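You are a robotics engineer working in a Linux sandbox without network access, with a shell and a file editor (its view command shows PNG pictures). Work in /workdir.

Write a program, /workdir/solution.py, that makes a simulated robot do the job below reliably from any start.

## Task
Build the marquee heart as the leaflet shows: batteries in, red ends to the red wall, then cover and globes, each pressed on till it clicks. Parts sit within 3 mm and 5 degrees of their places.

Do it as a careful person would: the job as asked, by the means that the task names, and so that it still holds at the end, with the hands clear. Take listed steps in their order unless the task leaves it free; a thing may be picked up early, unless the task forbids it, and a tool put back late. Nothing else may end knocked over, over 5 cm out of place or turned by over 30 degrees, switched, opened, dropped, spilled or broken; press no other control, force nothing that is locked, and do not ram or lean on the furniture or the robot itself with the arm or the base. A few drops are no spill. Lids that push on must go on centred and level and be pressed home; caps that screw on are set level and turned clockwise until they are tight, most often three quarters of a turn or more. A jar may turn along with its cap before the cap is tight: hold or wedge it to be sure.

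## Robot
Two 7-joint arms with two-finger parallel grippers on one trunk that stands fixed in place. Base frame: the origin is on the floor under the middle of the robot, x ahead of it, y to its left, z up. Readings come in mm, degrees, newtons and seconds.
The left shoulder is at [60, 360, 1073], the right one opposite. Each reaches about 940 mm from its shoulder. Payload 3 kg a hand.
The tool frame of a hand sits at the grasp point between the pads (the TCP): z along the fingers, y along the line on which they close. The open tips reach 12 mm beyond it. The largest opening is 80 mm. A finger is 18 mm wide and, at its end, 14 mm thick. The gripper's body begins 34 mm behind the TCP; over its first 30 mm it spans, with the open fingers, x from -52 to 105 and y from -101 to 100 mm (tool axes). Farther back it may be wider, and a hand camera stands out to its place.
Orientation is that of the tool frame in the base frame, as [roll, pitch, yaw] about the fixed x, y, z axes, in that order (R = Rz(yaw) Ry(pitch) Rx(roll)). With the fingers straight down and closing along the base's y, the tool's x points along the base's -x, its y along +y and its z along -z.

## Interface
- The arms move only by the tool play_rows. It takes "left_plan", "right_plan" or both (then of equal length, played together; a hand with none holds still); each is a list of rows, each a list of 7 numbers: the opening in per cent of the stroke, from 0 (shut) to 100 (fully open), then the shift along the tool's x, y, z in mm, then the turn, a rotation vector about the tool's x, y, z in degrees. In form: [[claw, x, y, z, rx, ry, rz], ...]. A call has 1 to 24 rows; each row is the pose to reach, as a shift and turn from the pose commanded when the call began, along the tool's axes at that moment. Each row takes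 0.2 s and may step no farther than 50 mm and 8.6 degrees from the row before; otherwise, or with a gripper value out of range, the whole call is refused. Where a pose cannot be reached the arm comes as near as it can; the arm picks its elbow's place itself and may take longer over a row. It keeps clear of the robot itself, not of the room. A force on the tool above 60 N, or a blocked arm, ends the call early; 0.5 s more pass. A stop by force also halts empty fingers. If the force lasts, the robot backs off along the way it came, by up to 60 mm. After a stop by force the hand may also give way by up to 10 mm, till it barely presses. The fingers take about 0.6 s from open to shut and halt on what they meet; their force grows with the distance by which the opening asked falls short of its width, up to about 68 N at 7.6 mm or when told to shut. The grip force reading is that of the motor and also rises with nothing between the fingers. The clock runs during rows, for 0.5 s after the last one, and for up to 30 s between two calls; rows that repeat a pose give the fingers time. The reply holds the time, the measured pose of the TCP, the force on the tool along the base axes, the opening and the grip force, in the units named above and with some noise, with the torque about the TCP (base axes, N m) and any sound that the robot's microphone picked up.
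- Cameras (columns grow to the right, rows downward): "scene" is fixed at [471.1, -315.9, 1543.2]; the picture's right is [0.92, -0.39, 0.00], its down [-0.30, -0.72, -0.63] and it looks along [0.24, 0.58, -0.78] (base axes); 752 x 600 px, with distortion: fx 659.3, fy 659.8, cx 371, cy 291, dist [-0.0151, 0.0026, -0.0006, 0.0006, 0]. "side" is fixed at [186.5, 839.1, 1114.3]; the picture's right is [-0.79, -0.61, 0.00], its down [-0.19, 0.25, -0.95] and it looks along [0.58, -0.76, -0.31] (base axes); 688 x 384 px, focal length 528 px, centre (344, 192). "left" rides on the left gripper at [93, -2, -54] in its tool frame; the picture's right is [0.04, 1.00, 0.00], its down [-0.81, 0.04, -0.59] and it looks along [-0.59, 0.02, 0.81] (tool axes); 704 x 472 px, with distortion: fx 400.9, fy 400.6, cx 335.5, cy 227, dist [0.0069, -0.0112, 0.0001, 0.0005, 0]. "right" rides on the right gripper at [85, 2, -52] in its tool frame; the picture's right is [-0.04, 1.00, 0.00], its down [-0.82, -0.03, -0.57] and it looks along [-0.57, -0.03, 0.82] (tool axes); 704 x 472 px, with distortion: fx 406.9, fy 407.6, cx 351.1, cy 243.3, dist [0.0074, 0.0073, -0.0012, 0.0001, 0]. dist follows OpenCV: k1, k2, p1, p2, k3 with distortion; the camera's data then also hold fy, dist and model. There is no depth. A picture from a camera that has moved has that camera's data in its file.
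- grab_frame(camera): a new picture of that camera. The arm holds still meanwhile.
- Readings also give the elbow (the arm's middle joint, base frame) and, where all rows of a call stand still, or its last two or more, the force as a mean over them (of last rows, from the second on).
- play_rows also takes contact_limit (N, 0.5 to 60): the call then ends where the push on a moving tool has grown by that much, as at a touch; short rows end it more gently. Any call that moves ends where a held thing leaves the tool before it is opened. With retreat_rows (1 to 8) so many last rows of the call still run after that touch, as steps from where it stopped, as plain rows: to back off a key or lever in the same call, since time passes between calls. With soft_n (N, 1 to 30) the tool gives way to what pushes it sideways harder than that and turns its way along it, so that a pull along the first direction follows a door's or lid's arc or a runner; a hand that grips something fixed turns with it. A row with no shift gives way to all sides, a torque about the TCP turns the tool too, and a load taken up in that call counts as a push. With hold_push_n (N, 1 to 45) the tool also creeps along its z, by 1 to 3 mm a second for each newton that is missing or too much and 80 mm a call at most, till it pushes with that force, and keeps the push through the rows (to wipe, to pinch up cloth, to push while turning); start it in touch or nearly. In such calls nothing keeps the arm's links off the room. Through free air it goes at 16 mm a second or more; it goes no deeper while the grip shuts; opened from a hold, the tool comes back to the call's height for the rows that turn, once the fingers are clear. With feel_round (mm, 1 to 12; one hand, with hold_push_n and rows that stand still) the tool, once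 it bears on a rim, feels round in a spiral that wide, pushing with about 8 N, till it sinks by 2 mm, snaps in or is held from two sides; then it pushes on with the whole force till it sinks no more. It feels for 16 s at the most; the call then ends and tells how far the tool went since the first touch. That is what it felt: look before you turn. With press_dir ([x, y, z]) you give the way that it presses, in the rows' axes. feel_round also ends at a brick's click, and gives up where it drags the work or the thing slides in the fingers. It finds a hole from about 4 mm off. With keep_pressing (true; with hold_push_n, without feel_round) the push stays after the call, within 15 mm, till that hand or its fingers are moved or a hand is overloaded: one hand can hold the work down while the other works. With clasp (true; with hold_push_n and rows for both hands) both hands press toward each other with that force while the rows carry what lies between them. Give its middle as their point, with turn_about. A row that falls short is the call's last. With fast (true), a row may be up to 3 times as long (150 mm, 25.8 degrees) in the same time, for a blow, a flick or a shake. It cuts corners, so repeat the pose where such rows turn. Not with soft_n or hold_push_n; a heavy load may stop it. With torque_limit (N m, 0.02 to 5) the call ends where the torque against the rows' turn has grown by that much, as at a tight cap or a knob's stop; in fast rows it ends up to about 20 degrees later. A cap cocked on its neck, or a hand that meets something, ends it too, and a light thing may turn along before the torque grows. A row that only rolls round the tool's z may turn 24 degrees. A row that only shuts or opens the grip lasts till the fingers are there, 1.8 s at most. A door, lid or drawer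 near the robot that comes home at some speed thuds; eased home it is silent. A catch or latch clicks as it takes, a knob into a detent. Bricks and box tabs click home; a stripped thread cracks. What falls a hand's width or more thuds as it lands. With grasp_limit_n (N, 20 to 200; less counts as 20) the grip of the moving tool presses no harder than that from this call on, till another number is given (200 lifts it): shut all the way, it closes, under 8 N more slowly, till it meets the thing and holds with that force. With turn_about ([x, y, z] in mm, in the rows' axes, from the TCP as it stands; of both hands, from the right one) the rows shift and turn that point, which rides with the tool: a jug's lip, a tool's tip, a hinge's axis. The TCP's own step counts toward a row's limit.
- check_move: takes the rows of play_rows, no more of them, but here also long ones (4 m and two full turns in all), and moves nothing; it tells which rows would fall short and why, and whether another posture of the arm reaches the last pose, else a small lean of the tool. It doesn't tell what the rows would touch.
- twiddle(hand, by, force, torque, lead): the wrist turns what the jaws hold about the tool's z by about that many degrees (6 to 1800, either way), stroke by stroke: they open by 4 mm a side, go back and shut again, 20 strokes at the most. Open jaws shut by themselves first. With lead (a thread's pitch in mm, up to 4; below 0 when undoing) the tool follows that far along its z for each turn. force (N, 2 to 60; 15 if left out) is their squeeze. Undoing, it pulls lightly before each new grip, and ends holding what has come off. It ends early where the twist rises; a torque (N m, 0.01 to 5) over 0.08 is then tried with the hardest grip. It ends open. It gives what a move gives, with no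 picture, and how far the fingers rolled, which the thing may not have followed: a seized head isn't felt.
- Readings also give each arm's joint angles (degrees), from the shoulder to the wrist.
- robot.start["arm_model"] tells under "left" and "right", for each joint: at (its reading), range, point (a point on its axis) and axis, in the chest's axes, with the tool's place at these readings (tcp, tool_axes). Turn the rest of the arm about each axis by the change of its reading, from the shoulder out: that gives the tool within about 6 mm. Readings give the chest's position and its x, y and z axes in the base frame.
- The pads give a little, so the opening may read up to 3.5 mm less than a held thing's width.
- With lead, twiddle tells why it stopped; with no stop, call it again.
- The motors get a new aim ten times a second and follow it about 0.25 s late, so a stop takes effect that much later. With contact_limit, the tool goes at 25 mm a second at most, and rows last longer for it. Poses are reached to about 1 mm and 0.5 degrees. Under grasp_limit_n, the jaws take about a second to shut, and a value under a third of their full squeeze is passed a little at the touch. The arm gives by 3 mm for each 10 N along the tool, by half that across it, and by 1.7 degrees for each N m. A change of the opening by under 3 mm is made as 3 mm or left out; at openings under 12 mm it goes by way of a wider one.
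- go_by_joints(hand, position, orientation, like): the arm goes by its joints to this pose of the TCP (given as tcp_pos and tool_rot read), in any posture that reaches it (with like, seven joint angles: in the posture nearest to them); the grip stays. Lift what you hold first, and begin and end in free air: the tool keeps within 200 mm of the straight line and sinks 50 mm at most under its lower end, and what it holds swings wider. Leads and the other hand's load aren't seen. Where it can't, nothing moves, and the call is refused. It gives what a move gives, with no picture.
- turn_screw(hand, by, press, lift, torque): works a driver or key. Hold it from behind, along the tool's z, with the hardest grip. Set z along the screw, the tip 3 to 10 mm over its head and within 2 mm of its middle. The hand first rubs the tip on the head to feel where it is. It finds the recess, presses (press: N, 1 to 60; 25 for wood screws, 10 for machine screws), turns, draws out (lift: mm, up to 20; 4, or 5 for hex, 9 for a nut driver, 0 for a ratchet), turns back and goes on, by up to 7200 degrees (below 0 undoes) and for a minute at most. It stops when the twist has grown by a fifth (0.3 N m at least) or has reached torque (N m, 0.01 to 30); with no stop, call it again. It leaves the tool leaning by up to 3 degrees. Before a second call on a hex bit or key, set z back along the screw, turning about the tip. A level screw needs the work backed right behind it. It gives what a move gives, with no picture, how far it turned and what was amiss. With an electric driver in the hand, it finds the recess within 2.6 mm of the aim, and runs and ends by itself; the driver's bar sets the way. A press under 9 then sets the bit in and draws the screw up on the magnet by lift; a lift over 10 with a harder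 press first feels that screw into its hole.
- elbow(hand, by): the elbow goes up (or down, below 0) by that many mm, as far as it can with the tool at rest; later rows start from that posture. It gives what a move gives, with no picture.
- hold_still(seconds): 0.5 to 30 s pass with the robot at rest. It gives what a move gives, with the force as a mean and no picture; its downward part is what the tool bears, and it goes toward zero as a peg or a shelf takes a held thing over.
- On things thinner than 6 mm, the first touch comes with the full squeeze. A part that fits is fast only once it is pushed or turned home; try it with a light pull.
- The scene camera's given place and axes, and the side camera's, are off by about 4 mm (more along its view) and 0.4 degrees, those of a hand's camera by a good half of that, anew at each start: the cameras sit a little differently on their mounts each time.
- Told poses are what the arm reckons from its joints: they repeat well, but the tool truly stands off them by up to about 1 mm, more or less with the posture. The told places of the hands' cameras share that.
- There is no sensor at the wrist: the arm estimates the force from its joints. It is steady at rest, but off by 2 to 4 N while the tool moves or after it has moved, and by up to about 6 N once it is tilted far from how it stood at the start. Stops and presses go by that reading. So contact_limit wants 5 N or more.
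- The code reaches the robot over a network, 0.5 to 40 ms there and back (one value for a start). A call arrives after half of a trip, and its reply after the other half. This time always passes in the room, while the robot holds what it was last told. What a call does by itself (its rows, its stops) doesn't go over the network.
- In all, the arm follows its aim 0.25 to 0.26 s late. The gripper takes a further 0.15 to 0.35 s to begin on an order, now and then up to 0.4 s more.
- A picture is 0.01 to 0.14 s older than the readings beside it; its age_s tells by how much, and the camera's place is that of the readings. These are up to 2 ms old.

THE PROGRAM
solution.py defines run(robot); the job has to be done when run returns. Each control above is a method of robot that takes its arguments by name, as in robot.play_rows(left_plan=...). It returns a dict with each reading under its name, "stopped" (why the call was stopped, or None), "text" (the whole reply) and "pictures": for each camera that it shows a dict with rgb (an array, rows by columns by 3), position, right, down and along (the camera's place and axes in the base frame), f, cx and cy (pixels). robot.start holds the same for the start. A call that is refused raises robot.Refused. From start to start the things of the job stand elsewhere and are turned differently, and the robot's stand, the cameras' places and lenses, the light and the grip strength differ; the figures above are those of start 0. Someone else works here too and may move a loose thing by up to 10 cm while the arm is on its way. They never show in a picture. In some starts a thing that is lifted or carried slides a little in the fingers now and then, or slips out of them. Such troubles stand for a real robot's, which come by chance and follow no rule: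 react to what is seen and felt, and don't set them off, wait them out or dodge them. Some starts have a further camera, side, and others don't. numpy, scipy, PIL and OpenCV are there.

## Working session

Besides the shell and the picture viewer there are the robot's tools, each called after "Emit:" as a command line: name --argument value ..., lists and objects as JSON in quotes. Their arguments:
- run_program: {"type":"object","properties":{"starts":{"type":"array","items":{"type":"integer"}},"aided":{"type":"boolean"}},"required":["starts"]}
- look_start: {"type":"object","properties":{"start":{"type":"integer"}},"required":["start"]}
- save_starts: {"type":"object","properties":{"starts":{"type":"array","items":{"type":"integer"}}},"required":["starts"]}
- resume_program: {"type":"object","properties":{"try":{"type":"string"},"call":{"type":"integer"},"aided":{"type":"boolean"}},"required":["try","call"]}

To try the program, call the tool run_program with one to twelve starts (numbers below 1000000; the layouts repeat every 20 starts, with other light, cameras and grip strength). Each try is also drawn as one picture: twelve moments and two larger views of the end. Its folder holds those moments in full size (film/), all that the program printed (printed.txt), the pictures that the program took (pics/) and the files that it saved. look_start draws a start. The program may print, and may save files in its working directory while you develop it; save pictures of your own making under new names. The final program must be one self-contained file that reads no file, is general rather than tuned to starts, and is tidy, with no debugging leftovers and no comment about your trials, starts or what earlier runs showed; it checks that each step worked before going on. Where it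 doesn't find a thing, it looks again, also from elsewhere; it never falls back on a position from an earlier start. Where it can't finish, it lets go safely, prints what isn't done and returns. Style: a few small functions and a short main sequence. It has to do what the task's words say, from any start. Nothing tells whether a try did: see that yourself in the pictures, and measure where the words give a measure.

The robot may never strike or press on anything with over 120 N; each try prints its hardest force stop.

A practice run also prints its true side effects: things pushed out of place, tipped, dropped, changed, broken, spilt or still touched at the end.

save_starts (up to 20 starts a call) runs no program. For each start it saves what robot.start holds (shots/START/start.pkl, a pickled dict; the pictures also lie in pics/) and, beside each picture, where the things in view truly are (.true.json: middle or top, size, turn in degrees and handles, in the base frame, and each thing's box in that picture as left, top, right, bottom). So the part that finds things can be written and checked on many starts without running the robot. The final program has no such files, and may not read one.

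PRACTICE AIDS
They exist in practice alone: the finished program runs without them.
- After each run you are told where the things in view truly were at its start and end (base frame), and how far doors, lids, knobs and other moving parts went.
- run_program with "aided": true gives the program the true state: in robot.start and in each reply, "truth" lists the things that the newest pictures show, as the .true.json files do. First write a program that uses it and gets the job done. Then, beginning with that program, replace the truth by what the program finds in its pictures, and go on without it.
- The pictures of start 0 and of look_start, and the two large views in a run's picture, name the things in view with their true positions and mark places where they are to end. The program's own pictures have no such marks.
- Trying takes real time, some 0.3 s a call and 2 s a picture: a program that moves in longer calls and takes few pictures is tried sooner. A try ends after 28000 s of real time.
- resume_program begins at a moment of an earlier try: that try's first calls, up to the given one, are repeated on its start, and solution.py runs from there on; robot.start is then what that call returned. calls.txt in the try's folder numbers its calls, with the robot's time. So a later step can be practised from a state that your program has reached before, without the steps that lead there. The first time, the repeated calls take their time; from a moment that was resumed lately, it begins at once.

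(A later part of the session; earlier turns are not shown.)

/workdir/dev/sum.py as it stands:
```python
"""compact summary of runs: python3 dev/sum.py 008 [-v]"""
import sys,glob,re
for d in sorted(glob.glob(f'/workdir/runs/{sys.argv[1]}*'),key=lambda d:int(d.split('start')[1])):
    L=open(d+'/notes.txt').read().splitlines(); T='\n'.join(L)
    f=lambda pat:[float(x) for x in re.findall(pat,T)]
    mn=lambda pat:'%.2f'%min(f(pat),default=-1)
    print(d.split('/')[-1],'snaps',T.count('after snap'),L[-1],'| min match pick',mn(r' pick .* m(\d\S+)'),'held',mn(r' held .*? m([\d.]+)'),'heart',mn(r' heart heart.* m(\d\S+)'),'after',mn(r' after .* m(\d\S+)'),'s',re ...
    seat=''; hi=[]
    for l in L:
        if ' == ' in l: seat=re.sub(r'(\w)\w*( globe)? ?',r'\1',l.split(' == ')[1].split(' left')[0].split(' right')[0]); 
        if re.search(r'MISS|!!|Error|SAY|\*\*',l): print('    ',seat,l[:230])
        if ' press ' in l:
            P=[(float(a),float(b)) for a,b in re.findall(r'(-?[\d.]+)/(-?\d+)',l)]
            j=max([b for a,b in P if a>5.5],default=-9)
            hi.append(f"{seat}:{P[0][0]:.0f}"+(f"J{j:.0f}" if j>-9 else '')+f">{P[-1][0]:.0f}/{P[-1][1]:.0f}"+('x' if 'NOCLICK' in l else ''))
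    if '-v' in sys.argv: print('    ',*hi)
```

```bash
cd /workdir && python3 dev/sum.py 022 -v; grep -n "" runs/022_start204/notes.txt | sed -n 8,75p | cut -c1-220
```

```text
022_start204 snaps 11 c647 t951 end cpu 77.3 | min match pick 0.90 held 0.70 heart 0.86 after 0.83 s ['1.000']
     c c115 t160 ** felt [-0.02 -1.14 11.4] 7.9
     c c115 t160 MISS the part does not find its seat
     c c150 t234 held [-0.56 -0.21 8.2] [-0.30 -0.28 -1.09] cover[674.0 -197.0 799.3] y122.6 m0.87 up[0.64 -1.21 9.9] tilt 7.6 54.1 ** slid #36
     c c159 t258 ** felt [-1.40 -1.9 15.6] 5.6
     c c159 t258 MISS the part does not find its seat
     c c205 t345 !! None stopped in row 1 (right hand): it sank and bears again, or is held from two sides; the commanded pose is now the measured one
     c c205 t345 ** felt [-0.73 2.2 10.1] 0.00
     c c205 t345 MISS the part does not find its seat
     c c249 t440 ** felt [0.08 -0.45 12.3] 5.1
     c c249 t440 MISS the part does not find its seat
     c c284 t517 held [-0.21 -0.13 8.9] [0.26 0.02 0.85] cover[683.6 -210.7 797.2] y126.2 m0.98 up[-0.50 0.86 10.0] tilt 5.6 54.1 ** slid #72
     w1 c298 t541 ** unwound right [-1.10 -14.4 -18.9 131.0 -12.5 43.2 -162.8] [559.3 -559.3 1131.1]
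     b1:2>0/4 b1:0>0/4 b2:3>1/8 c:14J13>14/13x c:16J12>16/12x c:16J8>16/8x c:16J12>14/12x c:2>1/9x c:1>0/20 w1:7J-0>2/9x w1:2>2/18x w1:2>0/29 w2:2>2/7x w2:2>2/20x w2:3>1/39 w3:8J1>0/9x w3:0>0/19x w3:2>0/38 w4:2>2/8x w4:2>2/21x w4:2>0/36 g1:2>2/7x g1:2>2/19x g1:3>1/43 g2:2>2/8x g2:2>2/21x g2:2>1/37 g3:2>2/9x g3:2>2/21x g3:2>1/38 g4:1>0/8x g4:0>0/19x g4:2>0/37
022_start214 snaps 11 c317 t381 end cpu 19.5 | min match pick 0.78 held 0.87 heart 0.85 after 0.83 s ['0.975']
     b1:6J-1>1/6 b1:1>1/6 b2:3>-1/9 c:1>-0/6 c:-0>-0/6 w1:1>1/3 w1:1>1/3 w2:7J1>0/6 w2:0>0/6 w3:-0>-0/2 w3:-0>-0/2 w4:2>2/4 w4:2>2/4 g1:2>1/7 g1:1>1/7 g2:1>-0/7 g2:-0>-0/7 g3:2>0/10 g3:0>0/10 g4:1>-0/7 g4:-0>-0/7
022_start216 snaps 11 c443 t537 end cpu 24.2 | min match pick 0.95 held 0.89 heart 0.82 after 0.89 s ['0.997']
     g1 c295 t364 held [-0.08 -0.11 5.4] [0.04 -0.11 0.19] gold[700.8 -111.5 821.8] y-36.2 m0.97 up[-0.01 0.56 10.0] tilt 3.1 25.8 ** slid #46
     b1:3>0/3 b1:0>0/3 b2:4>-1/6 c:2>2/8x c:2>1/18x c:1>-0/43 w1:0>0/7x w1:0>0/19x w1:1>-0/29 w2:1>1/6x w2:1>1/19x w2:1>-1/26 w3:2>2/9x w3:2>2/18x w3:2>0/22 w4:0>0/-2 w4:0>0/-2 g1:1>1/7x g1:1>1/22x g1:1>-1/37 g2:2>2/6x g2:2>1/17x g2:1>-0/21 g3:2>2/6x g3:2>2/20x g3:2>0/29 g4:2>2/8x g4:2>2/19x g4:1>-0/30
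022_start219 snaps 11 c440 t538 end cpu 23.7 | min match pick 0.75 held 0.80 heart 0.87 after 0.51 s ['1.024']
     c c111 t143 ** slid heart [-33.7 14.5 0.06] [1.00 -1.5 -1.40]
     b1:5>0/4 b1:0>0/4 b2:4>1/7 c:3>1/6 c:1>1/6 w1:1>1/6x w1:1>1/17x w1:2>0/35 w2:3>3/7x w2:3>2/19x w2:2>1/21 w3:2>2/8x w3:2>2/20x w3:2>0/28 w4:2>2/7x w4:2>2/19x w4:2>1/34 g1:1>1/7x g1:1>1/18x g1:2>0/23 g2:2>2/7x g2:2>2/19x g2:2>0/22 g3:2>1/7x g3:1>1/19x g3:3>1/22 g4:2>2/6x g4:2>1/20x g4:2>1/24
022_start224 snaps 11 c478 t570 end cpu 25.8 | min match pick 0.81 held 0.78 heart 0.90 after 0.86 s ['0.995']
     b1:4>4/7x b1:4>-0/13 b2:3>0/8 c:1>1/7x c:1>0/17 w1:7J9>7/9x w1:7J15>0/20x w1:1>-0/34 w2:8J-1>2/7x w2:2>2/19x w2:2>1/35 w3:1>1/5x w3:1>1/19x w3:2>0/44 w4:7J0>-1/10x w4:-1>-1/20x w4:1>-0/46 g1:4>4/6x g1:4>4/17x g1:2>1/36 g2:8J-2>2/5x g2:2>1/18x g2:2>1/35 g3:1>1/6x g3:1>1/18x g3:2>0/35 g4:7J-3>2/7x g4:2>2/18x g4:2>0/35
022_start225 snaps 11 c367 t442 end cpu 21.2 | min match pick 0.76 held 0.48 heart 0.90 after 0.69 s ['1.028']
     b1:3>1/6 b1:1>1/6 b2:2>-0/7 c:1>-0/6 c:-0>-0/6 w1:-1>-1/9x w1:-1>-1/20x w1:1>-1/21 w2:1>1/9x w2:1>-0/21 w3:3>3/5x w3:3>2/16 w4:1>1/8x w4:1>1/18x w4:2>1/22 g1:0>-1/8x g1:-1>-2/19 g2:4>4/8x g2:4>3/19 g3:2>2/6x g3:2>1/16 g4:1>0/9x g4:0>-0/14
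022_start226 snaps 11 c385 t460 end cpu 21.4 | min match pick 0.64 held 0.69 heart 0.77 after 0.84 s ['1.020']
     w1 c151 t200 held [0.21 0.11 7.0] [0.19 0.11 1.16] white[682.1 31.5 828.3] y21.1 m1.00 up[-0.36 0.32 10.0] tilt 2.7 26.4 ** slid #27
     w2 c178 t228 held [0.08 0.33 7.7] [0.59 0.33 2.5] white[778.3 -87.5 825.7] y5.8 m1.00 up[-0.25 0.73 10.0] tilt 4.4 26.4 ** slid #31
     g1 c264 t326 ** unwound left [-0.20 -14.0 -20.1 130.4 -11.3 43.4 -164.1] [561.3 561.0 1130.8]
     b1:4>3/6x b1:3>-1/11 b2:3>-1/5 c:3>3/12x c:3>3/24x c:1>-1/36 w1:2>2/10x w1:2>1/16 w2:0>0/12x w2:0>-1/16 w3:2>2/7x w3:2>0/18 w4:2>2/7x w4:2>2/19x w4:1>0/20 g1:2>1/12 g1:1>1/12 g2:1>1/9x g2:1>-1/14 g3:2>2/7x g3:2>2/11 g4:6J8>6/8x g4:6J8>-2/20x g4:1>-0/6
022_start227 snaps 11 c392 t481 end cpu 20.0 | min match pick 0.77 held 0.79 heart 0.87 after 0.78 s ['1.027']
     b1:3>3/7x b1:3>1/10 b2:4>1/10 c:1>1/8x c:1>0/14 w1:6J9>6/9x w1:6J9>-2/7 w2:2>2/8x w2:2>1/21 w3:3>3/5x w3:3>3/19x w3:2>0/23 w4:2>2/7x w4:2>1/21 g1:1>1/8x g1:1>1/20x g1:2>1/24 g2:2>2/6x g2:2>1/19 g3:8J-2>1/8x g3:1>1/20x g3:2>0/37 g4:2>2/8x g4:2>2/20x g4:2>0/29
8:c29 t46 == battery 1 right 2.3 [[169.1 612.4] [69.2 565.8]] -0.00
9:c33 t53 near battery[645.3 -1.04 745.0] y-136.9 m0.99 #13
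10:c35 t55 pick battery[645.5 -0.50 745.1] y-136.9 m0.98 -0.98 1.00 #13 #14
11:c39 t60 width 12.3 13.7
12:c44 t66 held [-0.17 0.03 8.6] [-0.01 0.03 -0.14] battery[683.7 -197.5 798.5] y-54.3 m1.00 tilt 0.00 12.2  #15
13:c44 t66 heart heart[668.8 -206.8 730.9] y-54.5 m0.91 s1.000 [-0.39 0.49 0.29] #15
14:c48 t69 held [-0.13 0.00 8.6] [0.05 -0.03 -0.05] battery[682.6 -197.6 770.2] y-54.3 m1.00 tilt 0.00 12.2  #16
15:c48 t69 heart heart[668.8 -206.9 730.8] y-54.5 m0.89 s1.000 [0.03 -0.09 -0.10] #16
16:c51 t71 goal [682.7 -197.2 761.5] rest -1.20
17:c53 t74 press 2.3/4 0.4/4 snap eased [-0.40 -0.30]
18:c53 t74 press 0.4/4 snap eased [0.00 0.00]
19:c55 t77 after snap
20:c55 t77 == battery 2 right 2.3 [[172.2 605.7] [68.3 540.4]] -0.00
21:c59 t83 near battery[618.1 28.1 745.0] y-136.7 m0.98 #17
22:c61 t84 pick battery[618.1 28.4 745.2] y-136.8 m0.97 -0.69 1.00 #17 #18
23:c65 t89 width 12.3 13.7
24:c70 t96 held [-0.25 -0.02 7.8] [-0.05 -0.02 -0.22] battery[659.7 -211.8 797.5] y-54.5 m1.00 tilt 0.00 12.3  #19
25:c70 t96 heart heart[669.2 -206.9 731.4] y-54.4 m0.92 s1.000 [0.36 0.04 0.53] #19
26:c74 t99 held [-0.26 -0.22 7.8] [-0.00 -0.19 -0.06] battery[661.2 -213.1 771.1] y-54.5 m1.00 tilt 0.00 12.3  #20
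27:c74 t99 heart heart[669.2 -207.4 730.7] y-54.5 m0.90 s1.000 [-0.01 -0.53 -0.69] #20
28:c77 t101 goal [660.6 -213.8 760.5] rest 2.1
29:c84 t110 heart heart[673.2 -203.6 730.0] y-54.7 m0.92 s1.000 [4.1 3.9 -0.70] #21
30:c84 t110 after battery[665.5 -211.2 759.6] y-54.7 m0.83 [0.76 -1.6 7.6] right lean 0.00 58.7 538.7 #21
31:c89 t115 press 2.6/4 0.9/8 snap eased [-0.40 -0.30]
32:c91 t118 after snap
33:c91 t118 == cover right 1.40 [[86.6 367.5] [69.3 545.6]] 12.0
34:c95 t122 near cover[485.9 -454.4 741.2] y80.6 m0.98 #22
35:c97 t123 pick cover[485.5 -454.3 741.2] y80.8 m0.90 -0.61 1.00 #22 #23
36:c101 t128 width 54.1 54.5
37:c106 t136 held [-0.31 -0.28 9.3] [-0.13 -0.28 -0.42] cover[676.9 -200.6 798.6] y125.2 m0.70 tilt 0.00 54.1  #24
38:c106 t136 heart heart[673.3 -203.3 730.6] y-54.7 m0.93 s1.000 [0.07 0.30 0.68] #24
39:c110 t138 held [-0.27 0.07 9.3] [0.04 0.35 -0.05] cover[675.3 -200.9 778.3] y125.2 m0.74 tilt 0.00 54.1  #25
40:c110 t138 heart heart[673.1 -203.8 730.8] y-54.8 m0.90 s1.000 [-0.16 -0.47 0.12] #25
41:c111 t139 goal [674.9 -200.5 762.3] rest 0.30
42:c114 t143 press 13.7/-1 13.6/5 13.5/13 NOCLICK eased [-0.90 -0.60]
43:c115 t160 ** felt [-0.02 -1.14 11.4] 7.9
44:c115 t160 MISS the part does not find its seat
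45:c120 t168 survey white[750.2 56.2 762.1] y-0.0 m1.00 white[807.2 67.7 763.0] y-0.0 m1.00 white[761.6 -1.5 760.4] y0.0 m1.00 white[818.8 9.9 760.5] y-0.0 m1.00 #26
46:c123 t175 survey white[750.2 56.2 762.1] y-0.0 m1.00 white[807.2 67.7 763.0] y-0.0 m1.00 white[761.6 -1.5 760.4] y0.0 m1.00 white[818.8 9.9 760.5] y-0.0 m1.00 gold[693.2 -407.4 761.6] y0.0 m1.00 gold[634.4 -409.8 760.
47:c126 t181 survey white[750.2 56.2 762.1] y-0.0 m1.00 white[807.2 67.7 763.0] y-0.0 m1.00 white[761.6 -1.5 760.4] y0.0 m1.00 white[818.8 9.9 760.5] y-0.0 m1.00 gold[693.2 -407.4 761.6] y0.0 m1.00 gold[634.4 -409.8 760.
48:c129 t185 survey white[750.2 56.2 762.1] y-0.0 m1.00 white[807.2 67.7 763.0] y-0.0 m1.00 white[761.6 -1.5 760.4] y0.0 m1.00 white[818.8 9.9 760.5] y-0.0 m1.00 gold[693.2 -407.4 761.6] y0.0 m1.00 gold[634.4 -409.8 760.
49:c132 t192 survey white[750.2 56.2 762.1] y-0.0 m1.00 white[807.2 67.7 763.0] y-0.0 m1.00 white[761.6 -1.5 760.4] y0.0 m1.00 white[818.8 9.9 760.5] y-0.0 m1.00 gold[693.2 -407.4 761.6] y0.0 m1.00 gold[634.4 -409.8 760.
50:c135 t200 survey white[750.2 56.2 762.1] y-0.0 m1.00 white[807.2 67.7 763.0] y-0.0 m1.00 white[761.6 -1.5 760.4] y0.0 m1.00 white[818.8 9.9 760.5] y-0.0 m1.00 gold[693.2 -407.4 761.6] y0.0 m1.00 gold[634.4 -409.8 760.
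51:c138 t207 survey white[750.2 56.2 762.1] y-0.0 m1.00 white[807.2 67.7 763.0] y-0.0 m1.00 white[761.6 -1.5 760.4] y0.0 m1.00 white[818.8 9.9 760.5] y-0.0 m1.00 gold[693.2 -407.4 761.6] y0.0 m1.00 gold[634.4 -409.8 760.
52:c141 t213 survey white[750.2 56.2 762.1] y-0.0 m1.00 white[807.2 67.7 763.0] y-0.0 m1.00 white[761.6 -1.5 760.4] y0.0 m1.00 white[818.8 9.9 760.5] y-0.0 m1.00 gold[693.2 -407.4 761.6] y0.0 m1.00 gold[634.4 -409.8 760.
53:c144 t220 survey white[750.2 56.2 762.1] y-0.0 m1.00 white[807.2 67.7 763.0] y-0.0 m1.00 white[761.6 -1.5 760.4] y0.0 m1.00 white[818.8 9.9 760.5] y-0.0 m1.00 gold[693.2 -407.4 761.6] y0.0 m1.00 gold[634.4 -409.8 760.
54:c147 t229 survey white[750.2 56.2 762.1] y-0.0 m1.00 white[807.2 67.7 763.0] y-0.0 m1.00 white[761.6 -1.5 760.4] y0.0 m1.00 white[818.8 9.9 760.5] y-0.0 m1.00 gold[693.2 -407.4 761.6] y0.0 m1.00 gold[634.4 -409.8 760.
55:c150 t234 held [-0.56 -0.21 8.2] [-0.30 -0.28 -1.09] cover[674.0 -197.0 799.3] y122.6 m0.87 up[0.64 -1.21 9.9] tilt 7.6 54.1 ** slid #36
56:c150 t234 heart heart[669.9 -201.7 731.0] y-57.7 m0.93 s1.000 [-1.7 -2.8 0.24] #36
57:c154 t236 held [-0.55 -0.20 8.1] [0.01 0.00 -0.10] cover[672.8 -199.7 778.3] y122.2 m0.82 tilt 0.00 54.1  #37
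58:c154 t236 heart heart[669.9 -201.7 730.9] y-57.7 m0.92 s1.000 [-0.01 0.06 -0.10] #37
59:c155 t238 goal [671.4 -198.1 761.1] rest 1.10
60:c158 t241 press 16.3/1 16.2/4 16.0/12 NOCLICK eased [-1.00 0.60]
61:c159 t258 ** felt [-1.40 -1.9 15.6] 5.6
62:c159 t258 MISS the part does not find its seat
63:c164 t267 survey white[750.2 55.5 763.2] y-0.0 m1.00 white[807.4 66.8 763.4] y-0.0 m1.00 white[761.5 -2.6 760.6] y0.0 m1.00 white[818.9 8.7 760.8] y-0.0 m1.00 white[778.4 268.1 759.4] y-0.0 m0.83 #38
64:c167 t275 survey white[750.2 55.5 763.2] y-0.0 m1.00 white[807.4 66.8 763.4] y-0.0 m1.00 white[761.5 -2.6 760.6] y0.0 m1.00 white[818.9 8.7 760.8] y-0.0 m1.00 gold[691.6 -409.1 761.2] y-0.0 m1.00 gold[632.7 -411.2 760
65:c170 t282 survey white[750.2 55.5 763.2] y-0.0 m1.00 white[807.4 66.8 763.4] y-0.0 m1.00 white[761.5 -2.6 760.6] y0.0 m1.00 white[818.9 8.7 760.8] y-0.0 m1.00 gold[691.6 -409.1 761.2] y-0.0 m1.00 gold[632.7 -411.2 760
66:c173 t287 survey white[750.2 55.5 763.2] y-0.0 m1.00 white[807.4 66.8 763.4] y-0.0 m1.00 white[761.5 -2.6 760.6] y0.0 m1.00 white[818.9 8.7 760.8] y-0.0 m1.00 gold[691.6 -409.1 761.2] y-0.0 m1.00 gold[632.7 -411.2 760
67:c176 t293 survey white[750.2 55.5 763.2] y-0.0 m1.00 white[807.4 66.8 763.4] y-0.0 m1.00 white[761.5 -2.6 760.6] y0.0 m1.00 white[818.9 8.7 760.8] y-0.0 m1.00 gold[691.6 -409.1 761.2] y-0.0 m1.00 gold[632.7 -411.2 760
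68:c179 t301 survey white[750.2 55.5 763.2] y-0.0 m1.00 white[807.4 66.8 763.4] y-0.0 m1.00 white[761.5 -2.6 760.6] y0.0 m1.00 white[818.9 8.7 760.8] y-0.0 m1.00 gold[691.6 -409.1 761.2] y-0.0 m1.00 gold[632.7 -411.2 760
69:c182 t307 survey white[750.2 55.5 763.2] y-0.0 m1.00 white[807.4 66.8 763.4] y-0.0 m1.00 white[761.5 -2.6 760.6] y0.0 m1.00 white[818.9 8.7 760.8] y-0.0 m1.00 gold[691.6 -409.1 761.2] y-0.0 m1.00 gold[632.7 -411.2 760
70:c185 t312 survey white[750.2 55.5 763.2] y-0.0 m1.00 white[807.4 66.8 763.4] y-0.0 m1.00 white[761.5 -2.6 760.6] y0.0 m1.00 white[818.9 8.7 760.8] y-0.0 m1.00 gold[691.6 -409.1 761.2] y-0.0 m1.00 gold[632.7 -411.2 760
71:c188 t319 survey white[750.2 55.5 763.2] y-0.0 m1.00 white[807.4 66.8 763.4] y-0.0 m1.00 white[761.5 -2.6 760.6] y0.0 m1.00 white[818.9 8.7 760.8] y-0.0 m1.00 gold[691.6 -409.1 761.2] y-0.0 m1.00 gold[632.7 -411.2 760
72:c191 t326 survey white[750.2 55.5 763.2] y-0.0 m1.00 white[807.4 66.8 763.4] y-0.0 m1.00 white[761.5 -2.6 760.6] y0.0 m1.00 white[818.9 8.7 760.8] y-0.0 m1.00 gold[691.6 -409.1 761.2] y-0.0 m1.00 gold[632.7 -411.2 760
73:c194 t332 held [-0.48 -0.18 8.3] [0.08 0.03 0.23] cover[679.1 -203.3 799.0] y121.4 m0.79 tilt 0.00 54.1  #48
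74:c194 t332 heart heart[675.5 -206.5 730.6] y-58.4 m0.93 s1.000 [-1.18 -1.8 -0.30] #48
75:c198 t334 held [-0.47 -0.23 8.3] [0.01 -0.06 -0.06] cover[677.7 -204.9 778.1] y121.7 m0.78 tilt 0.00 54.1  #49
```

```bash
cd /workdir && cat dev/v.py dev/vv.py; python3 dev/v.py 022_start204 2 1.3 21 24 25 37
```

```text
"""python3 dev/v.py RUN cols scale n n:zoom ...  overlay of the marks on the program's pictures"""
import sys; sys.path.insert(0,'/workdir'); sys.path.insert(0,'/workdir/dev')
from t1 import *
def stream(f):
    if not glob.glob(f): return
    with open(f,'rb') as h:
        while True:
            try: yield pickle.load(h)
            except EOFError: return
def rundir(r): return sorted(glob.glob(f'/workdir/runs/*_start{r}'))[-1] if str(r).isdigit() else sorted(glob.glob(f'/workdir/runs/{r}*'))[-1]
def load(r,only=None):
    V={}
    for n,p,shift,cast,hidden,T,last in stream(rundir(r)+'/views.pkl'):
        if only is not None and n not in only: continue
        p['rgb']=cv2.imdecode(p['rgb'],1)[:,:,::-1].copy(); v=View(p,shift,cast,hidden); v.rgb=p['rgb']; v.truth=T; v.last=last; V[n]=v
    return V
def marks(r): return [(n,tag,[Thing(*t) for t in ts]) for n,tag,ts in stream(rundir(r)+'/marks.pkl')]
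if __name__=='__main__':
    r=sys.argv[1]; ims=[]; M=marks(r)
    V=load(r,[int(a.split(':')[0]) for a in sys.argv[4:]])
    for a in sys.argv[4:]:
        n,*z=a.split(':'); v=V[int(n)]; ts=[t for m,tag,x in M if m==int(n) for t in x]
        k=int(z[0].rstrip('n')) if z else 1
        im=draw(v,v.rgb,[] if z and z[0].endswith('n') else ts,k)
        if k>1:
            x,y=(v.project(ts[-1].place)*k).astype(int) if len(z)<2 else (int(z[1])*k,int(z[2])*k); h,w=v.rgb.shape[:2]
            x=int(np.clip(x-w//2,0,im.shape[1]-w)); y=int(np.clip(y-h//2,0,im.shape[0]-h)); im=im[y:y+h,x:x+w].copy()
        cv2.putText(im,n,(4,18),0,.6,(0,0,255),2); ims.append(im)
    cv2.imwrite('/workdir/tmp/a.png',mont(ims,int(sys.argv[2]),float(sys.argv[3])))
"""python3 dev/vv.py cols scale run/n[:zoom[n][:x:y]] ..."""
import sys; sys.path.insert(0,'/workdir/dev')
from v import *
ims=[]
for a in sys.argv[3:]:
    r,a=a.split('/'); n,*z=a.split(':'); v=load(r,[int(n)])[int(n)]; ts=[t for m,tag,x in marks(r) if m==int(n) for t in x]
    k=int(z[0].rstrip('n')) if z else 1
    im=draw(v,v.rgb,[] if z and z[0].endswith('n') else ts,k)
    if k>1:
        c=[t for t in ts if t.kind!='heart'] or ts
        x,y=(v.project(c[-1].place)*k).astype(int) if len(z)<2 else (int(z[1])*k,int(z[2])*k); h,w=440,500
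        x=int(np.clip(x-w//2,0,im.shape[1]-w)); y=int(np.clip(y-h//2,0,im.shape[0]-h)); im=im[y:y+h,x:x+w].copy()
    cv2.putText(im,r+'/'+n,(4,18),0,.6,(0,0,255),2); ims.append(im)
cv2.imwrite('/workdir/tmp/a.png',mont(ims,int(sys.argv[1]),float(sys.argv[2])))
```

View /workdir/tmp/a.png

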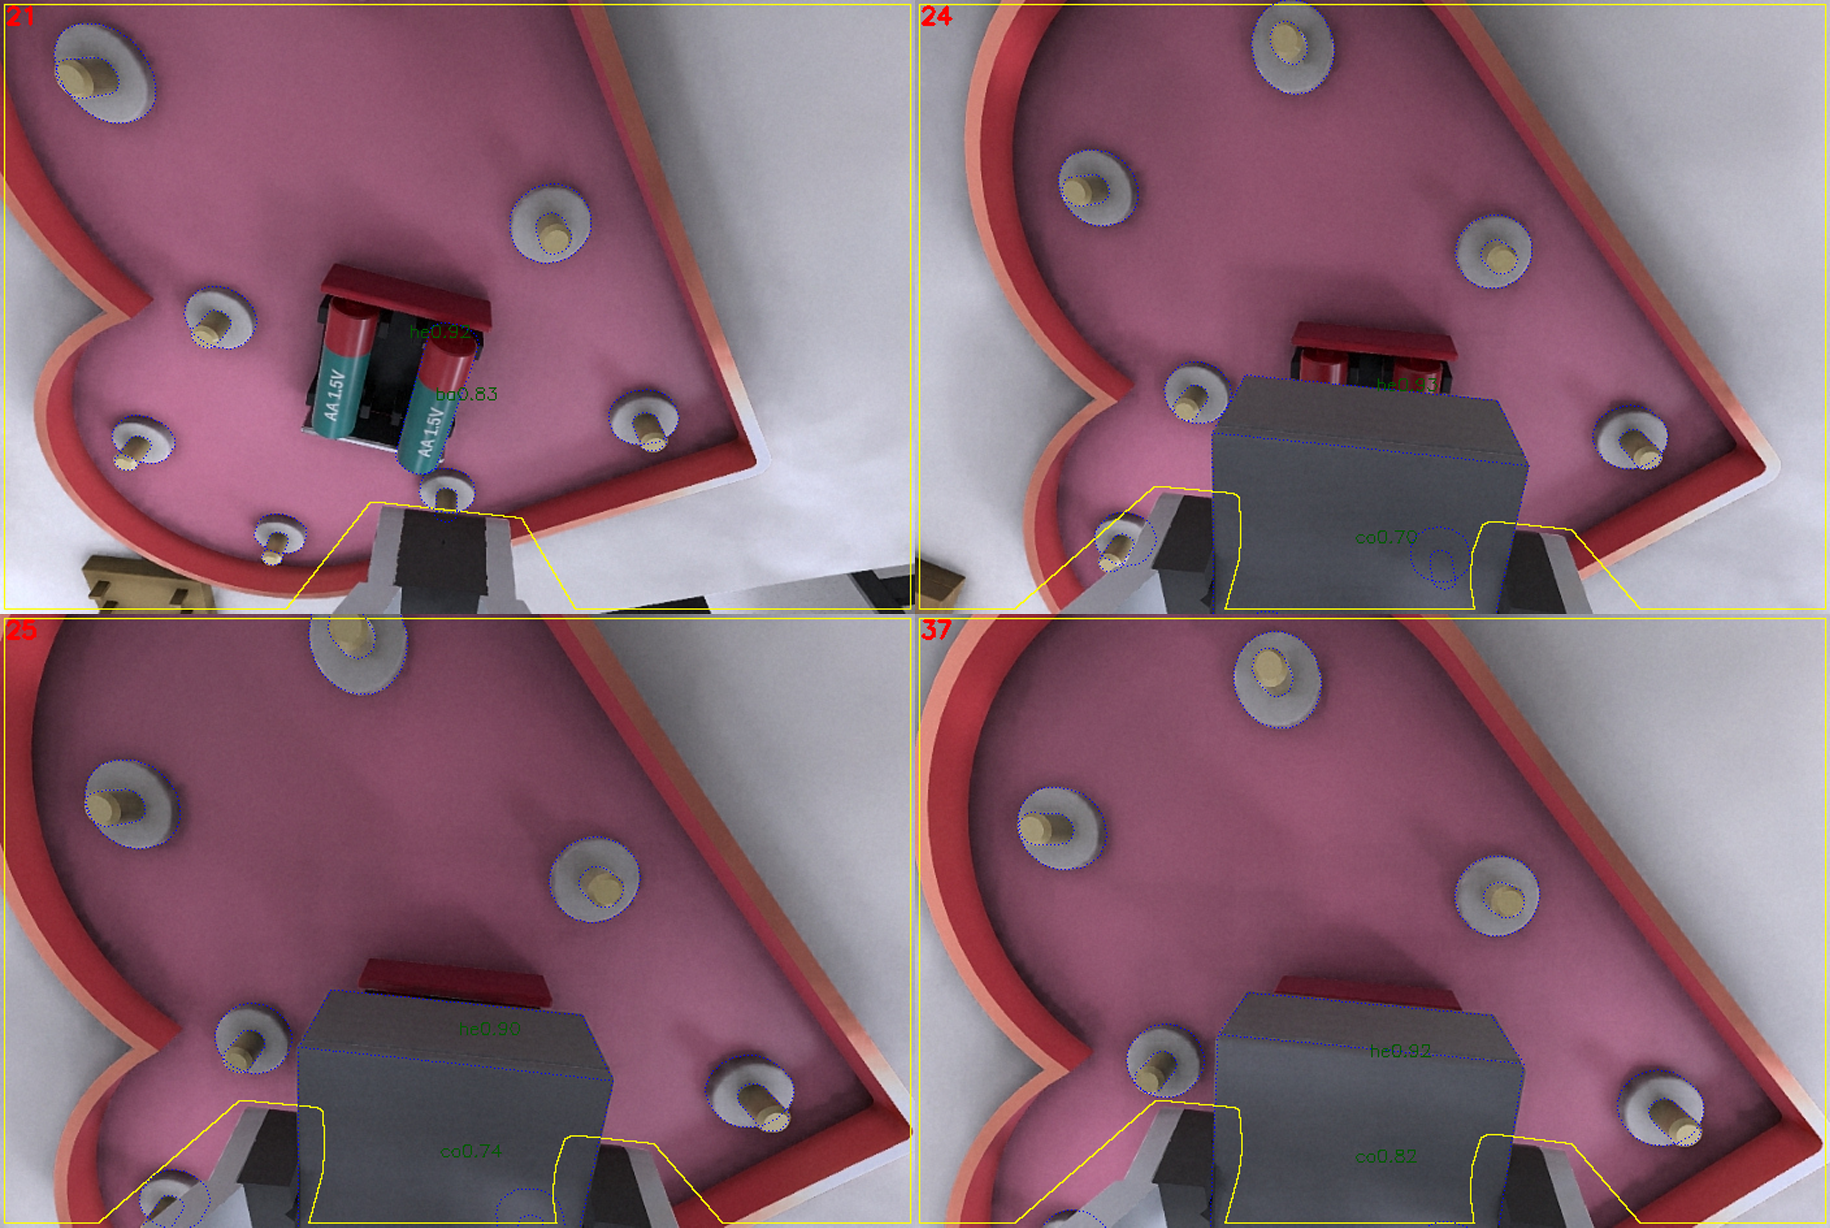

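```bash
cd /workdir && grep -v survey runs/022_start204/notes.txt | sed -n '1,6p;30,90p' | cut -c1-200; grep -E "^c(11[0-6]|15[5-9]|28[4-9]|29[0-3]) " runs/022_start204/moves.txt | cut -c1-260; for r in runs/01[346]_start204 runs/022_start224; do echo $r; grep -A12 "== cover" $r/notes.txt | cut -c1-200;  done 2>/dev/null
```

```text
c8 t10 shift left [1.19 -1.20 3.0] [0.51 0.17 0.13] [1.03 1.00 1.04]
c14 t17 shift right [3.6 -0.88 -4.9] [0.14 0.36 0.26] [1.01 1.00 1.06]
c21 t28 measured heart[669.2 -207.3 730.6] y-54.6 m0.94 s1.000 red 0  #8 #9
c29 t46 == battery 1 right 2.3 [[169.1 612.4] [69.2 565.8]] -0.00
c33 t53 near battery[645.3 -1.04 745.0] y-136.9 m0.99 #13
c35 t55 pick battery[645.5 -0.50 745.1] y-136.9 m0.98 -0.98 1.00 #13 #14
c95 t122 near cover[485.9 -454.4 741.2] y80.6 m0.98 #22
c97 t123 pick cover[485.5 -454.3 741.2] y80.8 m0.90 -0.61 1.00 #22 #23
c101 t128 width 54.1 54.5
c106 t136 held [-0.31 -0.28 9.3] [-0.13 -0.28 -0.42] cover[676.9 -200.6 798.6] y125.2 m0.70 tilt 0.00 54.1  #24
c106 t136 heart heart[673.3 -203.3 730.6] y-54.7 m0.93 s1.000 [0.07 0.30 0.68] #24
c110 t138 held [-0.27 0.07 9.3] [0.04 0.35 -0.05] cover[675.3 -200.9 778.3] y125.2 m0.74 tilt 0.00 54.1  #25
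c110 t138 heart heart[673.1 -203.8 730.8] y-54.8 m0.90 s1.000 [-0.16 -0.47 0.12] #25
c111 t139 goal [674.9 -200.5 762.3] rest 0.30
c114 t143 press 13.7/-1 13.6/5 13.5/13 NOCLICK eased [-0.90 -0.60]
c115 t160 ** felt [-0.02 -1.14 11.4] 7.9
c115 t160 MISS the part does not find its seat
c150 t234 held [-0.56 -0.21 8.2] [-0.30 -0.28 -1.09] cover[674.0 -197.0 799.3] y122.6 m0.87 up[0.64 -1.21 9.9] tilt 7.6 54.1 ** slid #36
c150 t234 heart heart[669.9 -201.7 731.0] y-57.7 m0.93 s1.000 [-1.7 -2.8 0.24] #36
c154 t236 held [-0.55 -0.20 8.1] [0.01 0.00 -0.10] cover[672.8 -199.7 778.3] y122.2 m0.82 tilt 0.00 54.1  #37
c154 t236 heart heart[669.9 -201.7 730.9] y-57.7 m0.92 s1.000 [-0.01 0.06 -0.10] #37
c155 t238 goal [671.4 -198.1 761.1] rest 1.10
c158 t241 press 16.3/1 16.2/4 16.0/12 NOCLICK eased [-1.00 0.60]
c159 t258 ** felt [-1.40 -1.9 15.6] 5.6
c159 t258 MISS the part does not find its seat
c194 t332 held [-0.48 -0.18 8.3] [0.08 0.03 0.23] cover[679.1 -203.3 799.0] y121.4 m0.79 tilt 0.00 54.1  #48
c194 t332 heart heart[675.5 -206.5 730.6] y-58.4 m0.93 s1.000 [-1.18 -1.8 -0.30] #48
c198 t334 held [-0.47 -0.23 8.3] [0.01 -0.06 -0.06] cover[677.7 -204.9 778.1] y121.7 m0.78 tilt 0.00 54.1  #49
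c198 t334 heart heart[675.4 -207.0 730.9] y-58.1 m0.91 s1.000 [-0.07 -0.54 0.29] #49
c201 t337 goal [676.8 -203.4 761.2] rest 0.70
c204 t340 press 16.0/-0 15.7/7 15.5/8 NOCLICK eased [-1.40 -0.60]
c205 t345 !! None stopped in row 1 (right hand): it sank and bears again, or is held from two sides; the commanded pose is now the measured one
c205 t345 ** felt [-0.73 2.2 10.1] 0.00
c205 t345 MISS the part does not find its seat
c240 t416 held [-0.40 0.01 8.3] [0.07 0.25 0.05] cover[679.6 -205.3 798.1] y122.1 m0.89 tilt 0.00 54.1  #60
c240 t416 heart heart[676.1 -209.0 730.2] y-58.0 m0.95 s1.000 [-1.26 -2.9 -0.67] #60
c244 t418 held [-0.47 -0.14 8.0] [-0.07 -0.15 -0.33] cover[678.5 -206.9 777.6] y122.0 m0.84 tilt 0.00 54.1  #61
c244 t418 heart heart[676.4 -208.6 730.3] y-58.0 m0.91 s1.000 [0.25 0.47 0.04] #61
c245 t420 goal [677.9 -205.0 760.3] rest 0.90
c248 t423 press 16.4/-1 13.9/2 13.6/12 NOCLICK eased [-2.0 -0.70]
c249 t440 ** felt [0.08 -0.45 12.3] 5.1
c249 t440 MISS the part does not find its seat
c284 t517 held [-0.21 -0.13 8.9] [0.26 0.02 0.85] cover[683.6 -210.7 797.2] y126.2 m0.98 up[-0.50 0.86 10.0] tilt 5.6 54.1 ** slid #72
c284 t517 heart heart[678.7 -213.6 729.9] y-53.9 m0.95 s1.000 [-1.36 -2.0 -0.37] #72
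c287 t519 held [-0.20 -0.23 8.9] [0.00 -0.10 0.05] cover[681.6 -211.5 776.6] y126.1 m0.93 tilt 0.00 54.1  #73
c287 t519 heart heart[678.6 -214.0 730.2] y-53.8 m0.91 s1.000 [-0.12 -0.43 0.31] #73
c288 t520 goal [679.9 -210.6 761.3] rest -0.30
c290 t524 press 1.5/3 1.3/9 NOCLICK eased [-0.30 -0.10]
c292 t526 press 1.3/9 1.2/15 0.0/20 snap eased [-0.90 -0.10]
c295 t532 after snap
c295 t532 == white globe 1 left 2.0 [[24.9 688.6] [9.5 678.1]] 26.0
c298 t541 ** unwound right [-1.10 -14.4 -18.9 131.0 -12.5 43.2 -162.8] [559.3 -559.3 1131.1]
c300 t546 near white[818.0 7.4 761.8] y0.0 m1.00 #74
c302 t547 pick white[817.8 7.1 759.9] y0.0 m0.96 0.03 1.00 #74 #75
c306 t553 width 26.4 28.4
c311 t559 held [-0.21 0.03 5.1] [-0.11 0.03 -0.37] white[613.0 -262.1 815.4] y-38.8 m0.92 tilt 0.00 26.4  #76
c311 t559 heart heart[678.2 -213.6 731.0] y-53.8 m0.87 s1.000 [-0.31 0.40 0.78] #76
c315 t561 held [-0.20 -0.05 5.3] [0.01 -0.08 0.19] white[613.3 -261.5 785.9] y-38.8 m0.88 tilt 0.00 26.4  #77
c315 t561 heart heart[678.3 -213.8 730.5] y-53.9 m0.86 s1.000 [0.10 -0.24 -0.44] #77
c316 t562 goal [612.1 -259.7 774.1] rest -0.50
c319 t567 press 7.2/-0 2.1/-0 1.6/9 NOCLICK eased [-0.30 0.70]
c321 t569 press 1.6/9 1.6/15 1.5/18 NOCLICK eased [-0.10 -0.30]
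c330 t585 heart heart[677.9 -212.8 730.9] y-54.2 m0.91 s1.000 [-0.49 1.09 0.33] #78
c330 t585 after white[613.5 -259.6 772.5] y-54.2 m0.96 [0.53 -0.10 2.9] right lean -0.00 25.2 479.8 #78
c338 t593 press 1.7/4 1.3/13 1.2/17 1.1/25 0.1/29 snap eased [-0.70 0.20]
c340 t597 after snap
c340 t597 == white globe 2 right 0.04 [[16.1 667.9] [16.0 571.4]] 20.0
c111 t139.4 r 1 [0.00 0.13 0.13 4.5 0.01 -0.20 -0.03]  -> [675.0 -200.6 782.3] [-180.0 -12.1 -54.6] [-1.30 -0.20 0.30] 54.1 j7 -85.5  
c112 t141.5 r 11 [0.00 -4.4 -0.02 19.5 0.01 -0.20 -0.03] {'contact_limit': 10} -> [675.6 -200.2 776.0] [-180.0 -11.7 -54.5] [-0.20 -0.10 -0.60] 54.1 j7 -85.7 stopped in row 8 (right hand): the force on the tool changed by as much as was asked; the commanded po
c113 t142.4 r 2 [0.00 -1.13 1.37 3.9 -0.22 -0.09 -0.05]  -> [674.6 -201.0 775.9] [-180.0 -11.7 -54.5] [3.2 0.30 5.2] 54.1 j7 -85.7  
c114 t143.2 r 1 [0.00 -0.52 0.61 1.8 -0.10 -0.04 -0.02]  -> [674.7 -200.8 775.8] [-180.0 -11.6 -54.4] [-1.30 -1.6 12.9] 54.1 j7 -85.9  
c115 t159.9 r 1 [0.00 0.00 0.00 0.00 0.00 0.00 0.00] {'hold_push_n': 9, 'feel_round': 4, 'press_dir': [-0.20107792114596465, 1.249000902703301e-16, 0.9795752495993441]} -> [674.9 -201.6 773.7] [179.9 -11.4 -53.6] [-1.10 0.60 8.2] 54.1 j7 -86.5  
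c116 t160.6 r 1 [0.00 -0.00 0.00 0.00 0.00 0.00 0.00]  -> [674.9 -201.7 773.7] [179.9 -11.4 -53.6] [-1.10 0.30 8.3] 54.1 j7 -86.6  
c155 t237.5 r 1 [0.00 -1.33 0.25 4.1 0.16 0.15 -0.12]  -> [671.2 -198.4 781.3] [179.6 -19.7 -57.3] [-0.30 -1.7 1.10] 54.1 j7 -66.0  
c156 t239.3 r 11 [0.00 -6.9 -0.44 19.0 -0.28 -0.25 0.25] {'contact_limit': 10} -> [672.0 -199.2 777.4] [179.6 -19.3 -57.5] [-1.10 -0.60 0.80] 54.1 j7 -66.2 stopped in row 6 (right hand): the force on the tool changed by as much as was asked; the commanded pose
c157 t240.2 r 2 [0.00 -1.42 1.38 3.7 -0.22 -0.07 -0.08]  -> [671.4 -198.9 777.3] [179.6 -19.3 -57.6] [1.8 -0.50 3.8] 54.1 j7 -66.2  
c158 t241.2 r 2 [0.00 -1.10 1.05 2.9 -0.17 -0.06 -0.06]  -> [671.0 -198.6 777.1] [179.6 -19.0 -57.5] [2.4 0.00 11.9] 54.1 j7 -66.5  
c159 t257.9 r 1 [0.00 0.00 0.00 -0.00 0.00 0.00 0.00] {'hold_push_n': 9, 'feel_round': 4, 'press_dir': [-0.3255681544571567, -0.006600911292816786, 0.9454955339785934]} -> [670.0 -200.0 776.7] [179.8 -19.1 -58.0] [-0.10 -0.10 6.7] 54.1 j7 -66.0  
c285 t518.2 r 2 [0.00 -6.5 2.2 18.9 0.57 -5.7 0.16]  -> [680.0 -209.6 786.0] [-179.9 -13.7 -53.8] [-0.30 -1.30 0.40] 54.1 j7 -123.2  
c286 t519.0 r 1 [0.00 0.40 0.22 0.50 -0.27 0.21 0.01]  -> [680.3 -210.0 785.3] [179.6 -14.0 -53.8] [0.10 -1.8 -0.60] 54.1 j7 -122.9  
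c288 t520.1 r 1 [0.00 -0.55 0.65 3.3 0.24 -0.09 -0.03]  -> [680.1 -210.6 781.6] [179.6 -13.9 -53.8] [-0.80 -1.9 -0.30] 54.1 j7 -123.0  
c289 t522.8 r 11 [0.00 -5.0 0.02 19.7 0.24 0.01 -0.03] {'contact_limit': 10} -> [679.9 -210.6 762.8] [-180.0 -14.1 -53.9] [0.00 -1.8 3.2] 54.1 j7 -123.4  
c290 t523.8 r 2 [0.00 -0.83 0.87 2.5 -0.14 -0.06 -0.04]  -> [679.6 -210.7 762.6] [-179.9 -14.0 -53.9] [1.10 -1.30 9.2] 54.1 j7 -123.5  
c291 t524.7 r 2 [0.00 -1.28 1.36 3.8 -0.22 -0.09 -0.05]  -> [679.4 -210.6 762.5] [-179.9 -13.8 -53.9] [1.8 -1.20 14.7] 54.1 j7 -123.7  
c292 t525.6 r 2 [0.00 -0.93 0.97 2.8 -0.16 -0.07 -0.04]  -> [678.7 -210.8 761.3] [179.6 -13.8 -53.7] [-3.2 -0.70 20.1] 54.1 j7 -123.5  snap
c293 t527.7 r 4 [0.00 2.8 -2.9 -8.5 0.48 0.21 0.12]  -> [679.7 -210.8 761.4] [179.7 -13.9 -53.8] [1.30 -1.8 6.0] 54.1 j7 -123.5  
runs/014_start204
c86 t111 == cover right 1.41 [[88.2 369.0] [68.9 544.5]] 12.0
c90 t115 near cover[486.0 -454.1 741.1] y80.6 m0.96 #22
c92 t117 pick cover[485.9 -453.8 741.4] y80.8 m0.89 -0.75 1.00 #22 #23
c98 t124 width 54.1 54.6
c103 t129 held [0.45 -0.18 9.8] [0.03 -0.18 0.10] cover[675.3 -203.0 797.1] y125.6 m0.62 tilt 0.00 54.1  #24
c103 t129 heart heart[673.2 -204.5 730.9] y-54.4 m0.94 s1.002 [0.54 0.13 0.80] #24
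c107 t132 held [0.48 0.14 9.7] [0.03 0.33 -0.09] cover[675.9 -202.4 777.9] y125.6 m0.69 tilt 0.00 54.1  #25
c107 t132 heart heart[672.9 -204.6 730.5] y-54.4 m0.88 s1.002 [-0.30 -0.05 -0.38] #25
c108 t133 goal [674.3 -200.5 762.4]
c114 t140 press 13.6/0 10.8/2 5.3/-1 1.3/2 1.1/9 NOCLICK eased -0.20 [-4.4 -1.6]
c118 t144 press 1.4/-0 1.1/6 1.0/13 0.1/18 snap eased -0.30 [0.30 0.30]
c120 t148 after snap
c120 t148 == white globe 1 left 2.0 [[24.9 688.6] [8.8 666.6]] 26.0
runs/022_start224
c95 t122 == cover right 1.38 [[84.9 369.0] [69.1 544.1]] 12.0
c99 t127 near cover[484.9 -453.7 741.4] y81.0 m0.93 #22
c101 t129 pick cover[485.1 -453.5 740.8] y80.6 m0.97 0.18 1.00 #22 #23
c107 t136 width 54.2 54.2
c112 t143 held [0.62 0.06 8.1] [-0.22 0.06 -0.72] cover[674.9 -201.3 797.9] y125.6 m0.88 tilt 0.00 54.2  #24
c112 t143 heart heart[671.7 -204.4 730.6] y-54.5 m0.97 s0.995 [-0.29 0.15 0.72] #24
c116 t146 held [0.60 0.23 8.2] [-0.02 0.18 0.08] cover[673.8 -203.4 777.2] y125.5 m0.91 tilt 0.00 54.2  #25
c116 t146 heart heart[671.4 -204.4 730.4] y-54.5 m0.94 s0.995 [-0.28 -0.06 -0.17] #25
c119 t148 goal [672.9 -200.6 760.6] rest -1.7
c121 t152 press 1.3/1 1.2/7 NOCLICK eased [0.00 -0.10]
c123 t154 press 1.2/7 1.1/14 0.0/17 snap eased [-0.40 0.10]
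c126 t160 after snap
c126 t160 == white globe 1 left 2.0 [[-5.0 683.9] [8.6 665.5]] 26.0
```

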